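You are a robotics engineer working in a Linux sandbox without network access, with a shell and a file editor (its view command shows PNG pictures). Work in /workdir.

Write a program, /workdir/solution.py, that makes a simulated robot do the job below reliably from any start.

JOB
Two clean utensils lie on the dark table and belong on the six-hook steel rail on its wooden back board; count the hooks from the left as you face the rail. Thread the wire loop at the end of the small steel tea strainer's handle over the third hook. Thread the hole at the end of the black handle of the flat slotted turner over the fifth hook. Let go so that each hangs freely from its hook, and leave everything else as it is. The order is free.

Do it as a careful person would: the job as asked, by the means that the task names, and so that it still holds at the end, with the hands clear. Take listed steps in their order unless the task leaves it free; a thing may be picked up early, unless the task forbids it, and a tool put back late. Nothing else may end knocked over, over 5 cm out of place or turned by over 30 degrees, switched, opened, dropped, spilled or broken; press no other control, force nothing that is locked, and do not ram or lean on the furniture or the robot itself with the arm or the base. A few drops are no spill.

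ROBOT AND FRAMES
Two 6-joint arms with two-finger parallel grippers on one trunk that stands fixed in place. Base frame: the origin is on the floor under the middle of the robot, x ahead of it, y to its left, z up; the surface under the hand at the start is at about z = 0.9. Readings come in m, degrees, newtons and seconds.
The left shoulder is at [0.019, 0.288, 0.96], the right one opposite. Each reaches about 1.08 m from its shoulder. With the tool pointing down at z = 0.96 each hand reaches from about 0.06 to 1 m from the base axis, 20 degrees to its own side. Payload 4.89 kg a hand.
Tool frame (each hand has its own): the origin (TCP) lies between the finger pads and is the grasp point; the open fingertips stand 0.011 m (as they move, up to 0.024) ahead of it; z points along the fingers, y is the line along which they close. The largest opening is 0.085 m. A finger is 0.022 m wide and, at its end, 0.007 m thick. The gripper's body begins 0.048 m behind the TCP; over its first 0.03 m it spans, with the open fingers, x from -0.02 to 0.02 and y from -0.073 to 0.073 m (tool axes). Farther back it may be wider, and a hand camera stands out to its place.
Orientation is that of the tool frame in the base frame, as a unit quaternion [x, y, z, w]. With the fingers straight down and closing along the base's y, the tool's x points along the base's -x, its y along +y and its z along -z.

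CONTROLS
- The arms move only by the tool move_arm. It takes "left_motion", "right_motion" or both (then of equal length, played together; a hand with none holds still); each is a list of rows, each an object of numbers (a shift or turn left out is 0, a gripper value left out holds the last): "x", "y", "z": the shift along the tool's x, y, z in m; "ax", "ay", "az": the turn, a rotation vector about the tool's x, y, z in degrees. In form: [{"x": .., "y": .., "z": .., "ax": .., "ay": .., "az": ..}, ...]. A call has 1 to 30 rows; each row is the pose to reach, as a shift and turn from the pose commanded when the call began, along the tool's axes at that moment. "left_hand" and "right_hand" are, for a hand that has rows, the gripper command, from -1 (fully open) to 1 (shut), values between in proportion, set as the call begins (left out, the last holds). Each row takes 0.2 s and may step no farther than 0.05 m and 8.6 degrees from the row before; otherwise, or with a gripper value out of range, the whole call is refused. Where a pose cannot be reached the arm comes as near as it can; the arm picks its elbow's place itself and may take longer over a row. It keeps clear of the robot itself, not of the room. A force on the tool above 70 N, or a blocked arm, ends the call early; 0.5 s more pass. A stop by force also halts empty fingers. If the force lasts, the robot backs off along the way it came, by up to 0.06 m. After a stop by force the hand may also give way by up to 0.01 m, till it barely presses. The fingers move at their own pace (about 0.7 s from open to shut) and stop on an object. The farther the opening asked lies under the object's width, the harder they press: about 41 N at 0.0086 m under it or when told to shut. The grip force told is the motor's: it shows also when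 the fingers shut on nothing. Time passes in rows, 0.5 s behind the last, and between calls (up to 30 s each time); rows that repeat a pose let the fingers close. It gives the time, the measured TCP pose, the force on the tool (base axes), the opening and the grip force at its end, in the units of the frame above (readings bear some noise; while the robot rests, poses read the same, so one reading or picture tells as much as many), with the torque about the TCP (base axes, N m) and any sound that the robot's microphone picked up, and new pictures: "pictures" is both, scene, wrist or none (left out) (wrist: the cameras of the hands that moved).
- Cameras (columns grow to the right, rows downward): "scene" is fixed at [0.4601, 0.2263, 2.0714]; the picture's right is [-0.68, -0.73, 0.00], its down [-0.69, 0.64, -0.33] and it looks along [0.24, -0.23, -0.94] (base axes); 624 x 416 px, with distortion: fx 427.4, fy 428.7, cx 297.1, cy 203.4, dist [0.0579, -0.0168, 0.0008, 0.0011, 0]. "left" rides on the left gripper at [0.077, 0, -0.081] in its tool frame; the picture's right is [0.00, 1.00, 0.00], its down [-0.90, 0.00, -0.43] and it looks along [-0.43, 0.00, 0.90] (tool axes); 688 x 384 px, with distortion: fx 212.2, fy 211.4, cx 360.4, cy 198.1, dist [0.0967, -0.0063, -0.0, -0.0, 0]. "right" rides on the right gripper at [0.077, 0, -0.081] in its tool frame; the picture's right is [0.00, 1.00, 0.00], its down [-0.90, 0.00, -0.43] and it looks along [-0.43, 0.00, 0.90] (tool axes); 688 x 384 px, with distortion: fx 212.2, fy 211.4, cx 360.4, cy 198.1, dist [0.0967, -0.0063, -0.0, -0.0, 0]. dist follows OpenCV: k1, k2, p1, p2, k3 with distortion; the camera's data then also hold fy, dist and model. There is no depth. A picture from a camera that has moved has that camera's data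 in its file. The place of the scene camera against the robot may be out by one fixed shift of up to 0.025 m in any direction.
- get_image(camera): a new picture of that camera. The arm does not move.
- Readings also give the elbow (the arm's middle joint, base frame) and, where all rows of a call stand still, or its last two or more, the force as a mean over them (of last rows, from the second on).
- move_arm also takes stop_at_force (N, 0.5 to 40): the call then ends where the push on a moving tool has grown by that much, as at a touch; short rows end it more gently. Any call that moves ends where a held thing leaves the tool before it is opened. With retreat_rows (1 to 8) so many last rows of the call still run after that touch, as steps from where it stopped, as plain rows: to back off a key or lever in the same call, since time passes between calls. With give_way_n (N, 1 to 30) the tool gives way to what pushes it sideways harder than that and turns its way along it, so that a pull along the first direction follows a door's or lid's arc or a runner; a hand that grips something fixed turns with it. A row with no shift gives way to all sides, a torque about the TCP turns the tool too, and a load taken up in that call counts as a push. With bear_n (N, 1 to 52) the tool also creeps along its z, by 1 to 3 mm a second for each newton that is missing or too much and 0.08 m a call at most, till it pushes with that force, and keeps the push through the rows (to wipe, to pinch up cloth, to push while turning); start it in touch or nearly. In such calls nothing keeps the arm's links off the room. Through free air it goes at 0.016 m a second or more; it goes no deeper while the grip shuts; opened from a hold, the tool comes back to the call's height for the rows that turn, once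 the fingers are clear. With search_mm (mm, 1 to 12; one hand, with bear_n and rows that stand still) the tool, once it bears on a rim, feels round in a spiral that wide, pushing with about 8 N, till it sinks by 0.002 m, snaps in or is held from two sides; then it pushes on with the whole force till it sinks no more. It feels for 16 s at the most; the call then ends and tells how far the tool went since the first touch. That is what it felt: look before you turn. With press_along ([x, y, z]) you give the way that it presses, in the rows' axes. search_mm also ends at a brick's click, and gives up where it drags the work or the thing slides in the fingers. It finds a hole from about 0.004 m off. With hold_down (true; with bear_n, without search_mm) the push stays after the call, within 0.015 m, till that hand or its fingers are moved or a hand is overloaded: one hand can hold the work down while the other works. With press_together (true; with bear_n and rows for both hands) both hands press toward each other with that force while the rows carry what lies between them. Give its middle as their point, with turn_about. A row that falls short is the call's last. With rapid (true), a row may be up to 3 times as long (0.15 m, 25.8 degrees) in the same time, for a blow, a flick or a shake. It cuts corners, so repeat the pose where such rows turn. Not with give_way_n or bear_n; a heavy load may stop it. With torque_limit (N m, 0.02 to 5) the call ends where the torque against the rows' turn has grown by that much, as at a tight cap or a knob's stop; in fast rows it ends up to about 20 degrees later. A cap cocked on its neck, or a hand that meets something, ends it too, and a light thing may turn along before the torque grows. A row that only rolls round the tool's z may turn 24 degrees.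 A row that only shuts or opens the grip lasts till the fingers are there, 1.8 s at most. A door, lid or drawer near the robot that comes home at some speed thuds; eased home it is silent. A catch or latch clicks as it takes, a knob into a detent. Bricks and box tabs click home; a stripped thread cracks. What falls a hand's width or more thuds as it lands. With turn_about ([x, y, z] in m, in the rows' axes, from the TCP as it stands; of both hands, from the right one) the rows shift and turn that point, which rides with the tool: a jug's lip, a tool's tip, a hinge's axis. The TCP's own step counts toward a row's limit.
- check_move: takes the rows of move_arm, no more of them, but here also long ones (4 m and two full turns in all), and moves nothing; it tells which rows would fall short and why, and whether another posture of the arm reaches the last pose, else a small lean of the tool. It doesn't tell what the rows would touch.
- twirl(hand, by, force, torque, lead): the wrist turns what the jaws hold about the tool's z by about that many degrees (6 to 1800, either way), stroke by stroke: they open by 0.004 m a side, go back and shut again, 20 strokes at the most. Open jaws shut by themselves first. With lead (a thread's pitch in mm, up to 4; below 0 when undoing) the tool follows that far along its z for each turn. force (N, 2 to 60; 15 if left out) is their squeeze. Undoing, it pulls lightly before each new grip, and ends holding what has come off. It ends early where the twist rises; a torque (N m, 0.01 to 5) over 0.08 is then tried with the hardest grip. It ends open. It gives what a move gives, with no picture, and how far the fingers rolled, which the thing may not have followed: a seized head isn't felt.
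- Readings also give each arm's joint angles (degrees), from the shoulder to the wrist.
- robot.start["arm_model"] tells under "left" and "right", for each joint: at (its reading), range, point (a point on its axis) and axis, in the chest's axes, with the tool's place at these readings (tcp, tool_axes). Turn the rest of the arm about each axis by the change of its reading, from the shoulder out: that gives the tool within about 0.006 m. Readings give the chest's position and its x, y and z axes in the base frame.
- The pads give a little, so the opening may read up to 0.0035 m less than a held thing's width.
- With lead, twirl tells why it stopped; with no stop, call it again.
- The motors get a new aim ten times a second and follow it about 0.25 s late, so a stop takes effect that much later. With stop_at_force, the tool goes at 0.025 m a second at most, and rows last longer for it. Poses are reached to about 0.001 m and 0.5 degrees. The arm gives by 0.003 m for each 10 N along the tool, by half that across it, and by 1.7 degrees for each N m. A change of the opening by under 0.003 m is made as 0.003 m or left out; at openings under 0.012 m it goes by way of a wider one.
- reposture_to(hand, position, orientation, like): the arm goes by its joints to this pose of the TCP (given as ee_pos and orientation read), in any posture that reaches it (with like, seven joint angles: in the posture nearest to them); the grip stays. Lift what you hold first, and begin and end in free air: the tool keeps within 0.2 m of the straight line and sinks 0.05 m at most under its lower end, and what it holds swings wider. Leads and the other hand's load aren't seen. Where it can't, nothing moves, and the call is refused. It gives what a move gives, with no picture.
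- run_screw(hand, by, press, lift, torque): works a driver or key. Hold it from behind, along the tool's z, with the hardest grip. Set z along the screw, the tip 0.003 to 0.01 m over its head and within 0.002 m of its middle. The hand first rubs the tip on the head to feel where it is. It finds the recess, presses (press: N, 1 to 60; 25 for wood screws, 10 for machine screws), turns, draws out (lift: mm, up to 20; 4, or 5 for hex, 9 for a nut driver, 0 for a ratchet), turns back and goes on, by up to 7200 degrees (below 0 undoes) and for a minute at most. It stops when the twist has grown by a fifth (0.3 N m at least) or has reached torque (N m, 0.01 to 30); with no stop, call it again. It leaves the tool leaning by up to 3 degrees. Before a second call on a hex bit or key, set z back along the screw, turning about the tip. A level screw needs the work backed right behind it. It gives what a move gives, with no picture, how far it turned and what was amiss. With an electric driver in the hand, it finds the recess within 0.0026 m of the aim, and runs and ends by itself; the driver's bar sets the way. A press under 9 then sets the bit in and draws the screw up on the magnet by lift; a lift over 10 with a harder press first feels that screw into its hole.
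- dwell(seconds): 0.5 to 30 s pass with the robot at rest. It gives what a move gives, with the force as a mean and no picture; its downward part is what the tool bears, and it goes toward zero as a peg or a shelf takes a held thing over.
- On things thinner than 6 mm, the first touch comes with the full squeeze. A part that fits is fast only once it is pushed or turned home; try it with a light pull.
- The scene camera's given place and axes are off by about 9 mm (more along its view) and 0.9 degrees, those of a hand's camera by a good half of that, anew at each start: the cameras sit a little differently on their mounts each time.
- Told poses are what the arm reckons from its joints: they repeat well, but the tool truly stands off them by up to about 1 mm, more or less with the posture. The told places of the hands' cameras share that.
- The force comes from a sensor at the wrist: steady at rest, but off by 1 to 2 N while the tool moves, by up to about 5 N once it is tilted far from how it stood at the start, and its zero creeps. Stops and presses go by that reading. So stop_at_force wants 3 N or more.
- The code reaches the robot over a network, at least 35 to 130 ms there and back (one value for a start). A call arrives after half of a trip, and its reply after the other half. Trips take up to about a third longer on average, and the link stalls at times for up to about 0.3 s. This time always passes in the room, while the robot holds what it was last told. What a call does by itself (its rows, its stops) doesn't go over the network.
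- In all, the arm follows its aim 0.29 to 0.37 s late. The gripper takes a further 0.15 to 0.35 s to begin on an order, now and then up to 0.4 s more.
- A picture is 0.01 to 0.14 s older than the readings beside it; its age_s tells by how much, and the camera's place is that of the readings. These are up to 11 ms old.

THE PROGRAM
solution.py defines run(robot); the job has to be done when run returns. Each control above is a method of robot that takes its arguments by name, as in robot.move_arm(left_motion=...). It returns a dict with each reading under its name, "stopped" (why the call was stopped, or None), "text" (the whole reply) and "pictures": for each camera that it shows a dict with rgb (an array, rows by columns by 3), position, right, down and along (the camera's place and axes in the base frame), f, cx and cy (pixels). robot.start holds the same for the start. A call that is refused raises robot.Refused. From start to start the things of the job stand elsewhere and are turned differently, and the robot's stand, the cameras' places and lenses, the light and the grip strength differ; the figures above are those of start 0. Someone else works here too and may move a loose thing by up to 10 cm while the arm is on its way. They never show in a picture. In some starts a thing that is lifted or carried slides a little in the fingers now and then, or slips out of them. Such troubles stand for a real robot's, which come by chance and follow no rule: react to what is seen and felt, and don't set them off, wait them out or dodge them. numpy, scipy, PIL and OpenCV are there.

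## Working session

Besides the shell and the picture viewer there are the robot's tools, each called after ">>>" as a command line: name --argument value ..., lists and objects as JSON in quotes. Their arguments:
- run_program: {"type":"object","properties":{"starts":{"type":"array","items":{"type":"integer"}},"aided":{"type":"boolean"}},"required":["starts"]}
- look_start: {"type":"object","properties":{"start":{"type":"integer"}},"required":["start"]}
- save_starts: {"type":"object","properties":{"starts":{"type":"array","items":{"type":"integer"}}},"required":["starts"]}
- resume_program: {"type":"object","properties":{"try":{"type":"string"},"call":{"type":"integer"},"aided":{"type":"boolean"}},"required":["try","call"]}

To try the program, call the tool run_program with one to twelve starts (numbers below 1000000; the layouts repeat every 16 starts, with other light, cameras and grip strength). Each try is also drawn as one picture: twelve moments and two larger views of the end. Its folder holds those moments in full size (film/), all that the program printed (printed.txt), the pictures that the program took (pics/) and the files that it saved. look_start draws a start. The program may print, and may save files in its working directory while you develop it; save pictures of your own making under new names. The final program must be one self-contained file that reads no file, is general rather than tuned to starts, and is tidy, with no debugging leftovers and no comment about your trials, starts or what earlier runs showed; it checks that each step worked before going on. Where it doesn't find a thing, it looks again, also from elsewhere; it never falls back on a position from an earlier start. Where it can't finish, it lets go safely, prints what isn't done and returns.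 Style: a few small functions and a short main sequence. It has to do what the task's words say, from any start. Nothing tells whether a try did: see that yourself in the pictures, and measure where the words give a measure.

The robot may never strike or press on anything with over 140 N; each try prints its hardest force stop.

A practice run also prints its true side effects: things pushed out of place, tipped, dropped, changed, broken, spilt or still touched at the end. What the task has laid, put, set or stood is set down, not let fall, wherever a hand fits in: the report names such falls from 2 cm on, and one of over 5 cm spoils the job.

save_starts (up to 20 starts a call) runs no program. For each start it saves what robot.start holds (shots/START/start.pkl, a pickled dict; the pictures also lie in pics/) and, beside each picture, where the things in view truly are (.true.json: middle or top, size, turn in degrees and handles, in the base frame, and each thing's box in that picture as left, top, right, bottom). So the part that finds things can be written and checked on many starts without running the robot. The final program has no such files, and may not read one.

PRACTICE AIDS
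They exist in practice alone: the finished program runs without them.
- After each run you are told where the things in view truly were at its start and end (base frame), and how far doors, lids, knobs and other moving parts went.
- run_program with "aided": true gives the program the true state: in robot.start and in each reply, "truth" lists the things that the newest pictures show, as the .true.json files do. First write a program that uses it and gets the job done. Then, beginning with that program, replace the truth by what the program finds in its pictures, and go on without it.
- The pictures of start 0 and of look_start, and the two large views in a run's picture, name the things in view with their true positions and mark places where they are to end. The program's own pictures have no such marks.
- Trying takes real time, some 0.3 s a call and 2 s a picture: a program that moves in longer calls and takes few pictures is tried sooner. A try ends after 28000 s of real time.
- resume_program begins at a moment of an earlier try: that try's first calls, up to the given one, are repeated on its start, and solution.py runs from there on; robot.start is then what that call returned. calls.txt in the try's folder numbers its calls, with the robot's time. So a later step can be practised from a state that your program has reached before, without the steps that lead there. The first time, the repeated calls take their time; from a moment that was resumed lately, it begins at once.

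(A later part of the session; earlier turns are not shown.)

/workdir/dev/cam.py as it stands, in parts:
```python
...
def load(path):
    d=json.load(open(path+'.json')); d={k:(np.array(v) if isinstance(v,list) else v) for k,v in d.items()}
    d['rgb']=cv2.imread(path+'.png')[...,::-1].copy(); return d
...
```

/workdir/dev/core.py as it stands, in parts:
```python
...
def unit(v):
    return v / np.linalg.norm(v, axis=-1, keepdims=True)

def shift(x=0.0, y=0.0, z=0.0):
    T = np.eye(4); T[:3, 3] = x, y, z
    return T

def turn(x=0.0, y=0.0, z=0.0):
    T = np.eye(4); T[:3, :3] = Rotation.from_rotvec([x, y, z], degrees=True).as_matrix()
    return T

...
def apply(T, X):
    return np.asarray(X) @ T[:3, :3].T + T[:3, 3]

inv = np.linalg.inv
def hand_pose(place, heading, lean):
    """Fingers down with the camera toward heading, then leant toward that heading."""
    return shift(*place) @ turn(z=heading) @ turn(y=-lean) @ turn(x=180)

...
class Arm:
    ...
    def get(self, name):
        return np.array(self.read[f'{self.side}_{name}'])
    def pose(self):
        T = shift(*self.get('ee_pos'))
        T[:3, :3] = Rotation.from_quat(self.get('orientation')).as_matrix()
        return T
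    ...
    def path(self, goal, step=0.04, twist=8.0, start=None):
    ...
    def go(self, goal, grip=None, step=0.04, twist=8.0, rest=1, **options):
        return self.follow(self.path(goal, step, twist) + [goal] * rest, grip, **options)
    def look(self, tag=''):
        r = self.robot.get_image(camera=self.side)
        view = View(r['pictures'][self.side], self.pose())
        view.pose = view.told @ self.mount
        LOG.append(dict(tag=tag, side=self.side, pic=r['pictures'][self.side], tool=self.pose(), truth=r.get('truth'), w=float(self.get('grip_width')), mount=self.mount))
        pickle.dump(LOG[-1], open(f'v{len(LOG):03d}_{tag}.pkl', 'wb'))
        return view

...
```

View /workdir/runs/014_start0/film.png

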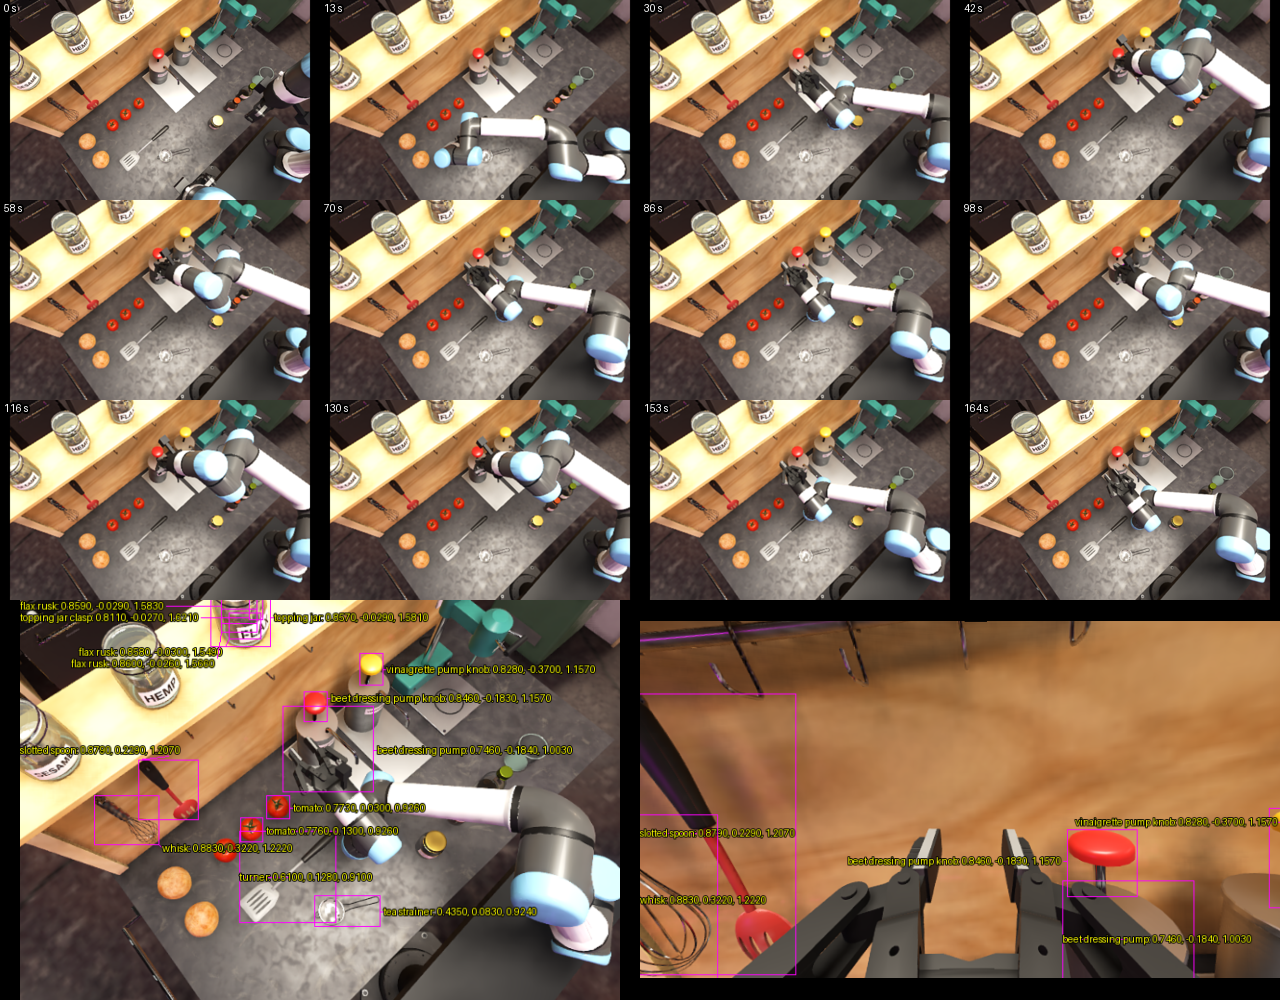

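```bash
cd /workdir; ls runs/014_start0/film runs/014_start0/pics; sed -n 25,75p runs/014_start0/printed.txt | cut -c1-60,90-200
```

```text
runs/014_start0/film:
00_0s.png
01_13s.png
02_30s.png
03_42s.png
04_58s.png
05_70s.png
06_86s.png
07_98s.png
08_116s.png
09_130s.png
10_153s.png
11_164s.png

runs/014_start0/pics:
000_left.json
000_left.png
000_right.json
000_right.png
000_scene.json
000_scene.png
064_right.json
064_right.png
158_right.json
158_right.png
160_right.json
160_right.png
167_right.json
167_right.png
  cmd [ 1.5 -0.3 10.1] 13 meas [ 1.6 -0.4  9.6] true [-245.55  0.3] M [ 8  5 11] 
  cmd [ 1.8 -0.5  9.1] 16 meas [ 2.1 -0.1  9.1] true [-245.54  0. ] M [7 5 8] 
  cmd [ 2.2 -0.7  7.9] 19 meas [ 2.6 -0.5  7.8] true [-245.50.1] M [ -6   3 -10] 
  cmd [ 2.6 -0.5  6.8] 22 meas [ 2.7 -0.8  6.6] true [-245.56  0.4] M [ 7 10 12] 
  cmd [ 3.1 -0.7  5.8] 25 meas [ 3.4 -0.1  6. ] true [-245.5   0.2] M [0 6 1] 
  cmd [ 3.7 -0.7  4.8] 28 meas [3.5 0.1 4.1] true [-245.5   0.5] M [ 1 15  4] 
  cmd [ 4.2 -0.8  3.9] 31 meas [ 4.2 -0.5  3.5] true [-245.51  0.4] M [2 6 2] 
  cmd [ 4.7 -0.9  3.1] 34 meas [ 4.7 -1.1  2.8] true [-245.51  0.2] M [-2  4  4] 
  cmd [ 5.4 -0.9  2.1] 37 meas [ 5.5 -0.6  2.2] true [-245.54  0.8] M [-7 10 -7] 
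  cmd [ 5.9 -0.7  1.5] 40 meas [ 6.4 -1.   0.1] true [-245.51  0.4] M [1 7 3] 
  cmd [ 6.6 -0.8  0.7] 43 meas [ 6.9 -0.8  0.1] true [-245.52  0.9] M [-4 10 -4] 
  cmd [ 7.2 -0.7  0.1] 46 meas [ 7.3 -0.6 -0.4] true [-245.5  -0.1] M [ 0 -5  1] 
  cmd [ 8.1 -0.6 -0.8] 49 meas [ 8.4  0.2 -1.1] true [-245.55  0.5] M [-6  0 -8] 
  cmd [ 8.8 -0.4 -1.5] 52 meas [ 9.3 -0.8 -2.6] true [-245.56 -0.1] M [ -9  -4 -10] 
  cmd [ 9.9 -0.1 -2.2] 55 meas [10.5  0.4 -2.3] true [-245.5   0.2] M [-2 -1  1] 
  cmd [10.8 -0.1 -2.9] 58 meas [11.  -0.5 -3.3] true [-245.51  0. ] M [ 0 -8  4] 
  cmd [11.8 -0.  -3.6] 61 meas [11.7 -0.3 -3.8] true [-245.5   0.5] M [ 1 11 -1] 
  cmd [12.7 -0.  -4. ] 64 meas [12.7 -0.6 -4.4] true [-245.53 -0.6] M [ 4 -9  6] 
  cmd [14.1 -0.1 -4.7] 67 meas [10.9 -0.1  1.2] true [-245.52 -0.2] M [ 3 -3  3] stopped in row 1 (right hand):
  cmd [15.3 -0.1 -5.2] 70 meas [9.6 0.3 5.2] true [-245.5   0.2] M [ 1  1 -1] stopped in row 1 (right hand):
  cmd [14.3 -0.2 -4.8] 70 meas [9.3 0.7 6.4] true [-245.5   0.3] M [ 1 -9 -3] stopped in row 1 (right hand):
  cmd [13.2 -0.2 -4.5] 70 meas [ 0.3  5.7 11.1] true [-245.55 -0.8] M [  7 -19   7] stopped in row 1 (right hand):
  cmd [12.5 -0.5 -4.2] 70 meas [7.7 1.7 3.9] true [-245.5   0.2] M [-2  2 -1] stopped in row 1 (right hand):
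  cmd [11.4 -0.5 -3.8] 70 meas [-1.4  8.3  6.3] true [-245.58 -0.7] M [-12 -14 -19] stopped in row 1 (right hand):
  cmd [10.5 -0.3 -3.5] 70 meas [ 6.5 -0.6  2.4] true [-245.58 -0.1] M [-11   0 -17] stopped in row 1 (right hand):
  cmd [ 9.4  0.  -3.1] 70 meas [ 9.  -1.7 -1.3] true [-245.51 -0.7] M [-2 -9 -2] stopped in row 1 (right hand):
  cmd [ 8.5  0.  -2.8] 70 meas [10.7 -2.  -3.9] true [-245.50.1] M [-6 10 -8] 
  cmd [ 7.3  0.1 -2.3] 70 meas [10.5 -2.8 -4.1] true [-245.5   0.2] M [-1  6 -1] 
  cmd [ 6.   0.  -1.9] 67 meas [ 8.6 -1.7 -3.1] true [-245.51 -0.6] M [ -1 -12   0] 
  cmd [ 5.1 -0.  -1.5] 64 meas [ 7.2 -0.3 -2.9] true [-245.53 -0.7] M [ -4 -10  -8] 
  cmd [ 4.4  0.  -1.1] 61 meas [ 6.   1.1 -2. ] true [-245.52 -0.6] M [ -3 -11  -7] 
  cmd [ 3.5  0.1 -0.6] 58 meas [ 5.7  0.  -1.6] true [-245.54  0.2] M [-5 -3 -8] 
  cmd [2.4 0.2 0.1] 55 meas [ 4.2  0.3 -1. ] true [-245.5   0.1] M [-3  0 -3] 
  cmd [1.4 0.2 0.9] 52 meas [2.  0.1 0.9] true [-245.5   36.] M [ -4 -12  -4] 
  cmd [0.5 0.2 1.5] 49 meas [ 2.1 -0.7  0.9] true [-245.5   0. ] M [-1 -5 -2] 
  cmd [-0.4  0.2  2.4] 46 meas [ 1.4 -0.9  1.4] true [-245.52  0.2] M [  1 -10   4] 
  cmd [-1.4  0.1  3.2] 43 meas [ 0.7 -0.2  2.3] true [-245.51  0.2] M [-1 -1  2] 
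  cmd [-2.4  0.   4.2] 40 meas [-0.7  1.   3. ] true [-245.56  0.3] M [-10  -5 -13] 
  cmd [-3.3  0.3  5.2] 37 meas [-2.1  0.2  5.3] true [-245.5   0.2] M [-15  -3 -20] 
  cmd [-4.1  0.7  6.3] 34 meas [-2.7  0.5  5.6] true [-245.52  0.1] M [0 3 4] 
  cmd [-4.8  0.6  7.4] 31 meas [-2.6  0.   6.2] true [-245.52 -0.2] M [  1 -12   3] 
  cmd [-5.5  0.5  8.3] 28 meas [-4.   0.2  7.6] true [-245.51 -0.3] M [ -2 -10   2] 
  cmd [-6.   0.4  9.3] 25 meas [-4.3 -0.5  8.8] true [-245.5  -0.1] M [ 0 -1  0] 
  cmd [-6.5  0.4 10.4] 22 meas [-4.9 -0.2 10. ] true [-245.51  0.1] M [-2  7 -1] 
  cmd [-6.9  0.4 11.7] 19 meas [-5.  -0.2 10.9] true [-245.54 -0.4] M [  4 -12   8] 
  cmd [-7.3  0.3 12.7] 16 meas [-5.4 -0.4 11.3] true [-245.54 -0.2] M [ 6 -1  7] 
  cmd [-7.5  0.1 13.8] 13 meas [-5.9 -0.5 12.8] true [-245.52 -0.9] M [ -1 -21  -4] 
  cmd [-7.7  0.2 14.5] 10 meas [-6.4  0.5 12.9] true [-245.54  0.1] M [-4 -2 -6] 
  cmd [-8.   0.3 15.8] 10 meas [-6.4  0.3 14.5] true [-245.51 -0.2] M [ 0 -5 -1] 
  cmd [-8.2  0.4 17. ] 10 meas [-6.8 -0.5 16.8] true [-245.51  0.2] M [5 6 2] 
  cmd [-8.4  0.3 18.3] 10 meas [-6.8 -0.1 17.6] true [-245.5  -0.4] M [ 3 -8  0] 
```

```bash
cd /workdir; cat dev/kin.py; ls shots; python3 -c "
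import pickle,numpy as np
s=pickle.load(open('shots/0/start.pkl','rb'))
print(s.keys()); print(s['arm_model'])
"
```

```text
import numpy as np, pickle
from scipy.spatial.transform import Rotation as Rot
from scipy.optimize import least_squares
IDX=[0,1,3,4,5,6]
def fk(m,q,chest=np.array([0,0,0.96]),pts=False):
    R=np.eye(3); t=np.zeros(3); P=[]
    for i in IDX:
        a=np.array(m['axis'][i]); a=a/np.linalg.norm(a); p=np.array(m['point'][i])
        P.append(R@p+t+chest)
        r=Rot.from_rotvec(a*np.radians(q[i]-m['at'][i])).as_matrix()
        t=t+R@(p-r@p); R=R@r
    pos=R@np.array(m['tcp'])+t+chest
    A=R@np.array(m['tool_axes']).T
    return (pos,A,P) if pts else (pos,A)
def ik(m,p,A,q0):
    q0=np.array(q0,float)
    def res(x):
        q=q0.copy(); q[IDX]=x
        pp,AA=fk(m,q)
        return np.r_[pp-p,0.3*Rot.from_matrix(AA@A.T).as_rotvec()]
    r=least_squares(res,q0[IDX],method='lm')
    q=q0.copy(); q[IDX]=r.x
    return q,np.linalg.norm(r.fun)
def allik(m,p,A,n=60,seed=0):
    rng=np.random.default_rng(seed); out=[]
    rg=np.array(m['range'])
    for k in range(n):
        q0=rng.uniform(rg[:,0],rg[:,1])
        q,e=ik(m,p,A,q0)
        if e>1e-3: continue
        mid=rg.mean(1); q=(q-mid+180)%360-180+mid
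        if not any(np.abs(q-o).max()<1 for o in out): out.append(q)
    return [(q,bool(np.all((q>=rg[:,0]-1e-6)&(q<=rg[:,1]+1e-6)))) for q in out]
def frame(z,x):
    z=np.array(z,float); z/=np.linalg.norm(z); x=np.array(x,float); x=x-z*(x@z); x/=np.linalg.norm(x)
    return np.c_[x,np.cross(z,x),z]
if __name__=='__main__':
    np.set_printoptions(precision=1,suppress=True,linewidth=150)
    s=pickle.load(open('shots/0/start.pkl','rb'))
    for h in ('left','right'):
        m=s['arm_model'][h]
        for y in (0.13,-0.07):
          for nm,A in (('camup',frame([1,0,0],[0,0,1])),('camdown',frame([1,0,0],[0,0,-1])),('camup pitch30 down',frame([.866,0,-.5],[0,0,1]))):
            print(h,y,nm)
            for q,ok in allik(m,np.array([0.86,y,1.31]),A):
                if q[3]>0 and abs(q[0])<100:
                    P=fk(m,q,pts=True)[2]
                    print('   ',q,ok,' '.join(str(np.round(x*100).astype(int)) for x in P[2:]))
0
1
10
11
12
13
15
2
3
4
6
7
8
9
dict_keys(['stopped', 'text', 'time', 'left_ee_pos', 'left_orientation', 'left_contact_force', 'left_ft_torque', 'left_grip_width', 'left_gripper_force', 'left_joint angles', 'left_elbow', 'right_ee_pos', 'right_orientation', 'right_contact_force', 'right_ft_torque', 'right_grip_width', 'right_gripper_force', 'right_joint angles', 'right_elbow', 'chest position', 'chest axes', 'pictures', 'arm_model'])
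{'left': {'at': [17.07, -4.22, 0.0, 45.75, 41.59, 90.0, 17.14], 'range': [[-170.0, 170.0], [-95.0, 112.0], [0.0, 0.0], [2.0, 164.0], [-66.0, 273.0], [-170.0, 170.0], [-175.0, 175.0]], 'point': [[0.06, 0.42, 0.0], [0.0195, 0.2881, 0.0], [0.0195, 0.2881, 0.0], [0.0281, 0.4225, 0.4238], [0.2766, 0.3462, 0.7173], [0.2393, 0.2248, 0.7173], [0.3349, 0.1954, 0.6174]], 'axis': [[0.0, 0.0, -1.0], [0.2936, 0.9559, 0.0], [0.0, 0.0, 0.0], [0.2936, 0.9559, 0.0], [-0.2936, -0.9559, 0.0], [0.9559, -0.2936, 0.0009], [-0.0008, 0.0003, 1.0]], 'slides': [False, False, False, False, False, False, False], 'tcp': [0.3351, 0.1953, 0.4753], 'tool_axes': [[-1.0, -0.0012, -0.0008], [-0.0012, 1.0, -0.0003], [0.0008, -0.0003, -1.0]]}, 'right': {'at': [23.73, 7.84, 0.0, 28.15, 36.11, 89.96, 23.8], 'range': [[-170.0, 170.0], [-95.0, 112.0], [0.0, 0.0], [2.0, 164.0], [-66.0, 273.0], [-170.0, 170.0], [-175.0, 175.0]], 'point': [[0.06, -0.42, 0.0], [0.0045, -0.2937, 0.0], [0.0045, -0.2937, 0.0], [0.1103, -0.3903, 0.421], [0.3212, -0.2976, 0.7382], [0.27, -0.1813, 0.7382], [0.3618, -0.1409, 0.6384]], 'axis': [[0.0, 0.0, 1.0], [-0.4024, 0.9155, 0.0], [0.0, 0.0, 0.0], [-0.4024, 0.9155, 0.0], [0.4024, -0.9155, 0.0], [-0.9155, -0.4024, -0.0021], [0.0016, 0.0016, -1.0]], 'slides': [False, False, False, False, False, False, False], 'tcp': [0.362, -0.1407, 0.4964], 'tool_axes': [[-1.0, 0.0012, -0.0016], [0.0012, 1.0, 0.0016], [0.0016, 0.0016, -1.0]]}}
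```

View /workdir/runs/014_start0/film/10_153s.png

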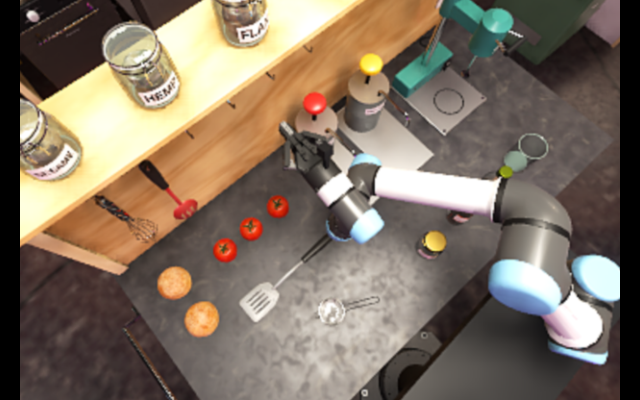

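```bash
cd /workdir; cat > dev/reach.py <<'EOF'
import sys,json,glob; sys.path.insert(0,'/workdir/dev')
from core import *
np.set_printoptions(precision=3,suppress=True,linewidth=200)
def posture(T,side):
    s=1 if side=='left' else -1
    base=np.array([0.06,0.42*s,0.96]); W=apply(T,[0,0,-0.242]); d=W-base
    a=np.arctan2(d[1],d[0])+s*np.arcsin(0.1333/np.hypot(d[0],d[1]))
    f=np.array([np.cos(a),np.sin(a),0]); n=np.array([-np.sin(a),np.cos(a),0])
    j5=unit(np.cross(T[:3,2],n)); P=W-0.0997*j5
    r=np.hypot((P-base)@f,P[2]-0.96)
    q6=np.degrees(np.arctan2(np.cross(j5,-T[:3,0])@T[:3,2],j5@-T[:3,0]))
    q5=np.degrees(np.arccos(T[:3,2]@n))
    return r,q6,q5,P,P+s*0.1333*n
def layouts():
    out={}
    for k in [0,1,2,3,4,6,7,8,9,10,11,12,13,15]:
        th={}
        for f in glob.glob(f'/workdir/shots/{k}/pics/*.true.json'):
            d=json.load(open(f)); d=d if isinstance(d,list) else d.get('things',d)
            for t in d: th.setdefault(t['name'],t)
        out[k]=th
    return out
def hookframe(t): return shift(*t['top'][:2],1.3635)@turn(z=t['yaw']+90)@shift(-0.0135)
if __name__=='__main__':
    Ls=layouts()
    for k,th in Ls.items(): print(k,th['third utensil rail hook']['top'],th['fifth utensil rail hook']['top'],th['fifth utensil rail hook']['yaw'])
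    def tool(H,x,z,b,psi,al,L):
        held=inv(hand_pose((-L,0,0.019),0,al))
        return H@shift(x/1000,0,z/1000)@turn(y=-b)@turn(z=psi)@inv(held)
    for side,al,b0,psi,L in [('left',30,10,0,.136),('left',30,10,-30,.136),('left',30,10,-45,.136),('left',30,20,-45,.136),('left',30,10,-45,.17),('left',40,10,-45,.17),('right',30,10,0,.136),('right',20,10,0,.136),('right',20,10,30,.136),('right',20,15,0,.136)]:
        res=np.array([posture(tool(hookframe(th['fifth utensil rail hook']),0,32,b0,psi,al,L),side)[:3] for th in Ls.values()])
        print(side,al,b0,psi,L,'\n  r',res[:,0],'\n  q6',res[:,1].round())
EOF
python3 dev/reach.py
```

```text
0 [0.874, 0.129, 1.365] [0.866, -0.071, 1.365] -92.0
1 [0.81, 0.154, 1.365] [0.821, -0.046, 1.365] -87.0
2 [0.889, 0.128, 1.365] [0.889, -0.072, 1.365] -90.0
3 [0.895, 0.094, 1.365] [0.878, -0.105, 1.365] -95.0
4 [0.829, 0.147, 1.365] [0.841, -0.053, 1.365] -86.0
6 [0.864, 0.141, 1.365] [0.865, -0.059, 1.365] -90.0
7 [0.869, 0.035, 1.365] [0.847, -0.164, 1.365] -96.0
8 [0.851, 0.046, 1.365] [0.84, -0.154, 1.365] -93.0
9 [0.886, 0.06, 1.365] [0.872, -0.14, 1.365] -94.0
10 [0.873, 0.091, 1.365] [0.853, -0.108, 1.365] -96.0
11 [0.882, 0.07, 1.365] [0.859, -0.128, 1.365] -97.0
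12 [0.797, 0.253, 1.365] [0.821, 0.055, 1.365] -83.0
13 [0.841, 0.101, 1.365] [0.836, -0.099, 1.365] -92.0
15 [0.878, 0.054, 1.365] [0.871, -0.146, 1.365] -92.0
left 30 10 0 0.136 
  r [0.819 0.797 0.837 0.835 0.814 0.818 0.849 0.849 0.854 0.821 0.832 0.758 0.818 0.863] 
  q6 [155. 149. 154. 157. 148. 154. 154. 151. 154. 157. 158. 151. 153. 151.]
left 30 10 -30 0.136 
  r [0.786 0.753 0.801 0.806 0.768 0.782 0.813 0.806 0.818 0.792 0.804 0.72  0.78  0.821] 
  q6 [-169. -174. -171. -167. -175. -170. -171. -174. -171. -167. -167. -171. -172. -173.]
left 30 10 -45 0.136 
  r [0.799 0.76  0.813 0.821 0.774 0.793 0.824 0.814 0.829 0.807 0.819 0.729 0.79  0.829] 
  q6 [-151. -156. -153. -150. -157. -152. -153. -156. -153. -149. -149. -153. -154. -156.]
left 30 20 -45 0.136 
  r [0.749 0.711 0.764 0.772 0.725 0.743 0.776 0.766 0.781 0.757 0.769 0.678 0.741 0.782] 
  q6 [-150. -155. -152. -149. -156. -151. -152. -154. -152. -148. -148. -152. -152. -154.]
left 30 10 -45 0.17 
  r [0.774 0.735 0.787 0.796 0.748 0.768 0.798 0.788 0.803 0.782 0.794 0.706 0.765 0.803] 
  q6 [-150. -155. -152. -148. -156. -151. -152. -155. -152. -148. -148. -151. -152. -155.]
left 40 10 -45 0.17 
  r [0.732 0.691 0.745 0.754 0.705 0.725 0.757 0.745 0.761 0.741 0.753 0.662 0.722 0.761] 
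  q6 [-151. -155. -153. -149. -157. -152. -153. -156. -153. -149. -149. -152. -153. -156.]
right 30 10 0 0.136 
  r [0.762 0.737 0.771 0.763 0.743 0.762 0.725 0.718 0.744 0.75  0.748 0.774 0.734 0.737] 
  q6 [-160. -163. -163. -159. -165. -162. -162. -165. -163. -158. -158. -161. -161. -166.]
right 20 10 0 0.136 
  r [0.803 0.779 0.812 0.804 0.785 0.804 0.767 0.761 0.786 0.79  0.788 0.815 0.776 0.78 ] 
  q6 [-159. -162. -162. -158. -164. -161. -161. -164. -162. -156. -157. -160. -160. -165.]
right 20 10 30 0.136 
  r [0.785 0.766 0.799 0.784 0.776 0.788 0.753 0.751 0.773 0.768 0.767 0.798 0.76  0.771] 
  q6 [163. 160. 160. 164. 158. 162. 161. 158. 160. 166. 165. 163. 161. 157.]
right 20 15 0 0.136 
  r [0.775 0.749 0.783 0.775 0.755 0.774 0.738 0.731 0.756 0.762 0.76  0.787 0.746 0.75 ] 
  q6 [-159. -162. -163. -159. -165. -161. -161. -164. -163. -157. -157. -160. -161. -165.]
```

```bash
cd /workdir; cat > dev/exp_thread.py <<'EOF'

def run(robot):
    np.set_printoptions(suppress=True, linewidth=200, precision=1)
    L, R = Arm(robot, 'left'), Arm(robot, 'right')
    R.mount = shift(0.0013, 0.0034, -0.0031) @ turn(0, 0.61, -0.45)
    Arm.say = lambda s, m: None
    def truth(): return [t for t in R.read['truth'] if t['name'] == 'turner'][0]
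    L.go(hand_pose((0.25, 0.55, 1.3), 180, 0))
    R.go(hand_pose((0.45, 0.0, 1.2), 268, 0), grip=0.04)
    for k in range(3):
        t = truth(); d = np.array(t['handles'][0]) - t['centre']; h = t['yaw'] + 180
        eye = shift(*t['centre'][:2], 0.909) @ turn(z=h) @ shift(0.1525)
        g = hand_pose(apply(eye, [-0.134, 0, 0.0185]), h, 20)
        R.go(shift(z=0.06) @ g)
    R.go(g, step=0.01); R.go(g, grip=0, rest=6)
    t = truth(); eye = shift(*t['centre'][:2], 0.909) @ turn(z=t['yaw'] + 180) @ shift(0.1525)
    held = inv(R.pose()) @ eye
    print(t, R.get('grip_width') * 1000, repr(held.tolist()))
    R.go(shift(z=0.1) @ g, step=0.015)
    hook = shift(0.8525, -0.070, 1.3635) @ turn(z=-2.2)
    def frame(p, b):
        return hook @ shift(*(np.array(p) / 1000)) @ turn(x=np.interp(b, [45, 52, 64, 73], [0, 1, 4, 6.5])) @ turn(y=-b)
    def at(p, b):
        return frame(p, b) @ inv(held)
    R.go(hand_pose((0.5, 0.0, 1.25), 268, 20), step=0.03)
    R.go(at((-120, 0, 35), 15), step=0.03, twist=5)
    BS = [66, 50, 33, 15]; base = []
    for b in BS:
        R.go(at((-40, 0, 35 if b == 15 else 10), b), step=0.02, twist=5, rest=4)
        base.append(np.r_[R.get('mean force'), R.get('ft_torque')])
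    base = np.array(base)[::-1]
    def wrench(b):
        w = np.r_[R.get('contact_force'), R.get('ft_torque')] - [np.interp(b, BS[::-1], base[:, k]) for k in range(6)]
        E = R.pose() @ held
        return w[:3] @ E[:3, :3], (w[3:] - np.cross(E[:3, 3] - R.pose()[:3, 3], w[:3])) @ E[:3, :3]
    def rep(p, b):
        t = truth(); hd = np.array(t['handles'][0]); c = np.array(t['centre'])
        hole = apply(inv(hook), c + (hd - c) * 0.1525 / 0.105) * 1000
        F, M = wrench(b)
        print('  cmd', p, b, 'meas', (inv(hook) @ R.pose() @ held)[:3, 3] * 1000, 'true', hole, t['tilt'], 'F', F, 'M', (M * 100).round().astype(int), (R.read['stopped'] or '')[:90])
    def step(p, b, lead):
        F, M = wrench(b)
        d = np.clip((F - [0, 0, lead]) * [0.2, 0.4, 0.5], -1.5, 1.5)
        return p + (inv(hook) @ frame(p, b))[:3, :3] @ d
    for e in [(0, 0, 0), (-2.5, 1.5, 0)]:
        print('case', e)
        p, b = np.array([-3.0, 0, 30]) + e, 15
        R.go(at(p, b), step=0.004, stop_at_force=15); rep(p, b)
        for k in range(50):
            p = step(p, b, 2.5)
            if p[2] < 10 or b > 15: b = min(66, b + 3)
            R.go(at(p, b), rest=0, stop_at_force=25); rep(p, b)
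            if b == 66 and p[0] > 11: break
        R.look('end')
        if e != (0, 0, 0): break
        for k in range(50):
            p = step(p, b, -2.5)
            if p[0] < 7: b = max(15, b - 3)
            R.go(at(p, b), rest=0, stop_at_force=25); rep(p, b)
            if p[2] > 30: break
    print('pivot')
    T = R.aim; pad = apply(inv(hook) @ T @ held, [-0.127, 0, 0])
    for a in np.linspace(66, 90, 9)[1:]:
        now = np.array([0.016 - 0.127 * np.cos(np.radians(a)), pad[1], pad[2] - 0.127 * (np.sin(np.radians(a)) - np.sin(np.radians(66)))])
        R.go(shift(*(hook[:3, :3] @ (now - pad))) @ T, rest=0, stop_at_force=25); rep(p, b)
    R.look('pivot')
    R.go(R.aim, grip=0.04, rest=5); rep(p, b); R.look('open')
    R.go(R.aim @ shift(z=-0.06), step=0.01); rep(p, b)
    for k in range(2):
        R.read = robot.dwell(seconds=1); print(truth())
    R.look('back')
EOF
cat dev/core.py dev/exp_thread.py > solution.py
```

```text
(no output)
```

>>> run_program --starts '[0]' --aided true

```text
start 0: the program ran to its end; ended at 163 s after 150 calls; force stops 0; side effects: none; picture: runs/015_start0/film.png
truly, at the start (base frame, m): tea strainer middle [0.435, 0.083, 0.924], turned 61.0 degrees; third utensil rail hook top [0.874, 0.129, 1.365], turned -92.0 degrees; turner middle [0.569, 0.161, 0.91], turned 88.0 degrees; fifth utensil rail hook top [0.866, -0.071, 1.365], turned -92.0 degrees
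truly, at the end (base frame, m): tea strainer middle [0.435, 0.083, 0.924], turned 61.0 degrees; third utensil rail hook top [0.874, 0.129, 1.365], turned -92.0 degrees; turner middle [0.869, -0.071, 1.206], turned 13.0 degrees; fifth utensil rail hook top [0.866, -0.071, 1.365], turned -92.0 degrees; beet dressing pump knob middle [0.841, -0.18, 1.157], slid to -0.0 (shut 0.0, open 0.04); beet dressing pump middle [0.741, -0.176, 1.003], turned -92.0 degrees; slotted spoon middle [0.879, 0.229, 1.207], turned 170.0 degrees; flax rusk middle [0.858, -0.03, 1.549], turned -57.0 degrees; vinaigrette pump knob middle [0.828, -0.37, 1.157], slid to -0.0 (shut 0.0, open 0.04); tomato middle [0.773, 0.03, 0.926]; flax rusk middle [0.86, -0.026, 1.566], turned -40.0 degrees; topping jar middle [0.857, -0.029, 1.581], turned -92.0 degrees; flax rusk middle [0.859, -0.029, 1.583], turned -162.0 degrees; tomato middle [0.776, 0.13, 0.926]; topping jar clasp middle [0.811, -0.027, 1.621], turned to 0.0 degrees (shut 0.0, open 100.0); hemp rusk middle [0.865, 0.139, 1.566], turned -154.0 degrees
truly, parts that move: beet dressing pump knob slides from 0 (shut) to 40 (open) mm: -0 at the start, -0 to -0 on the way, -0 at the end; napkins drawer slides from 0 (shut) to 334 (open) mm: -0 at the start, -0 to -0 on the way, -0 at the end; cloths drawer slides from 0 (shut) to 334 (open) mm: 0 at the start, 0 to 0 on the way, 0 at the end; topping jar clasp turns from 0 (shut) to 100 (open) degrees: 0 at the start, 0 to 0 on the way, 0 at the end; topping jar lid turns from 0 (shut) to 125 (open) degrees: -0 at the start, -0 to -0 on the way, -0 at the end; topping jar clasp turns from 0 (shut) to 100 (open) degrees: 0 at the start, 0 to 0 on the way, 0 at the end; topping jar lid turns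 from 0 (shut) to 125 (open) degrees: -0 at the start, -0 to -0 on the way, -0 at the end; vinaigrette pump knob slides from 0 (shut) to 40 (open) mm: -0 at the start, -0 to -0 on the way, -0 at the end
2] 49 F [-2.1 -0.3  1.3] M [-4 10  1] 
  cmd [ 3.5 -0.9  1.1] 51 meas [ 2.9 -1.3  1.4] true [ 2.  -1.3  3. ] 52 F [0.3 0.2 0.8] M [-7 17 -2] 
  cmd [ 4.2 -0.8  0.6] 54 meas [ 4.1 -1.   0.3] true [ 1.7 -0.7  2.4] 55 F [-0.1 -0.   0.4] M [-2  5  0] 
  cmd [ 5.  -0.8 -0. ] 57 meas [ 5.4 -1.2 -0.4] true [ 2.9 -1.6  0.3] 58 F [0.  0.3 0. ] M [-7  1 -6] 
  cmd [ 6.1 -0.7 -0.7] 60 meas [ 5.5 -1.2 -0.5] true [ 3.6 -0.6  1.1] 61 F [-0.1  0.4  0.9] M [-8 18 -9] 
  cmd [ 6.8 -0.5 -1.1] 63 meas [ 6.7 -0.8 -1.6] true [ 4.4 -1.5  0.5] 64 F [0.1 0.2 0.2] M [-4 10 -5] 
  cmd [ 7.8 -0.4 -1.6] 66 meas [ 7.4 -0.2 -1.7] true [ 5.1 -0.9 -1.1] 67 F [-0.3  0.1  0.4] M [-4  8 -3] 
  cmd [ 8.7 -0.3 -2.1] 66 meas [ 8.2  0.5 -1.9] true [ 6.   0.6 -1.1] 67 F [-0.5 -0.1  0.7] M [ 0 10  0] 
  cmd [ 9.5 -0.3 -2.5] 66 meas [ 9.7  0.4 -2.6] true [ 8.5  0.7 -2.1] 67 F [-0.1 -0.2  1. ] M [ 2 18  4] 
  cmd [10.2 -0.3 -2.9] 66 meas [ 9.5  0.4 -2.5] true [ 7.   0.7 -2.1] 67 F [-0.  -0.   0.7] M [ 0 11  0] 
  cmd [11.  -0.3 -3.2] 66 meas [10.5  0.6 -2.8] true [ 7.6  0.7 -2.1] 67 F [1.1 0.3 1.2] M [-4  3 -3] 
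pivot
  cmd [11.  -0.3 -3.2] 66 meas [19.1 -0.2 -3.7] true [12.8  0.9 -1.2] 70 F [1.3 0.4 4.9] M [ 1 14  2] 
  cmd [11.  -0.3 -3.2] 66 meas [24.7  0.  -5.3] true [14.  -0.5 -0.3] 72 F [1.  0.1 4.6] M [-2  3  4] 
  cmd [11.  -0.3 -3.2] 66 meas [30.8 -0.  -7.2] true [14.7 -0.1 -0.8] 75 F [3.3 0.7 4.6] M [-3 10  3] 
  cmd [11.  -0.3 -3.2] 66 meas [37.2 -0.3 -8.8] true [15.9 -0.   0.1] 77 F [1.1 0.6 4.9] M [-4 10 -1] 
  cmd [11.  -0.3 -3.2] 66 meas [ 44.1  -0.5 -10.5] true [16.6  0.5 -0.9] 80 F [1.7 1.1 4.5] M [-6 10 -1] 
  cmd [11.  -0.3 -3.2] 66 meas [ 51.6  -0.2 -12.2] true [17.4 -1.  -1.5] 83 F [0.8 1.  3.9] M [-8  5 -5] 
  cmd [11.  -0.3 -3.2] 66 meas [ 57.    0.2 -11.8] true [17.6  0.1 -0.5] 85 F [-3.9  0.3  2.1] M [ -6 -13  -3] 
  cmd [11.  -0.3 -3.2] 66 meas [ 62.8   0.7 -12.4] true [17.3 -0.4  0. ] 88 F [-4.8 -0.7  1.7] M [ 2 -7  2] 
  cmd [11.  -0.3 -3.2] 66 meas [ 63.2   0.8 -11.6] true [13.7 -1.9 -5. ] 92 F [ 0.7 -0.1  0.8] M [ 0 17  2] 
  cmd [11.  -0.3 -3.2] 66 meas [ 7.2 -0.4 -9.6] true [13.7 -1.9 -5. ] 92 F [ 0.3 -0.5  0.4] M [7 4 6] 
{'name': 'turner', 'centre': [0.869, -0.071, 1.206], 'size': [0.327, 0.077, 0.019], 'yaw': 13.0, 'tilt': 92, 'foot_top_z': [1.042, 1.37], 'handles': [[0.867, -0.072, 1.311]]}
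{'name': 'turner', 'centre': [0.869, -0.071, 1.206], 'size': [0.327, 0.077, 0.019], 'yaw': 13.0, 'tilt': 92, 'foot_top_z': [1.042, 1.37], 'handles': [[0.867, -0.072, 1.311]]}
```

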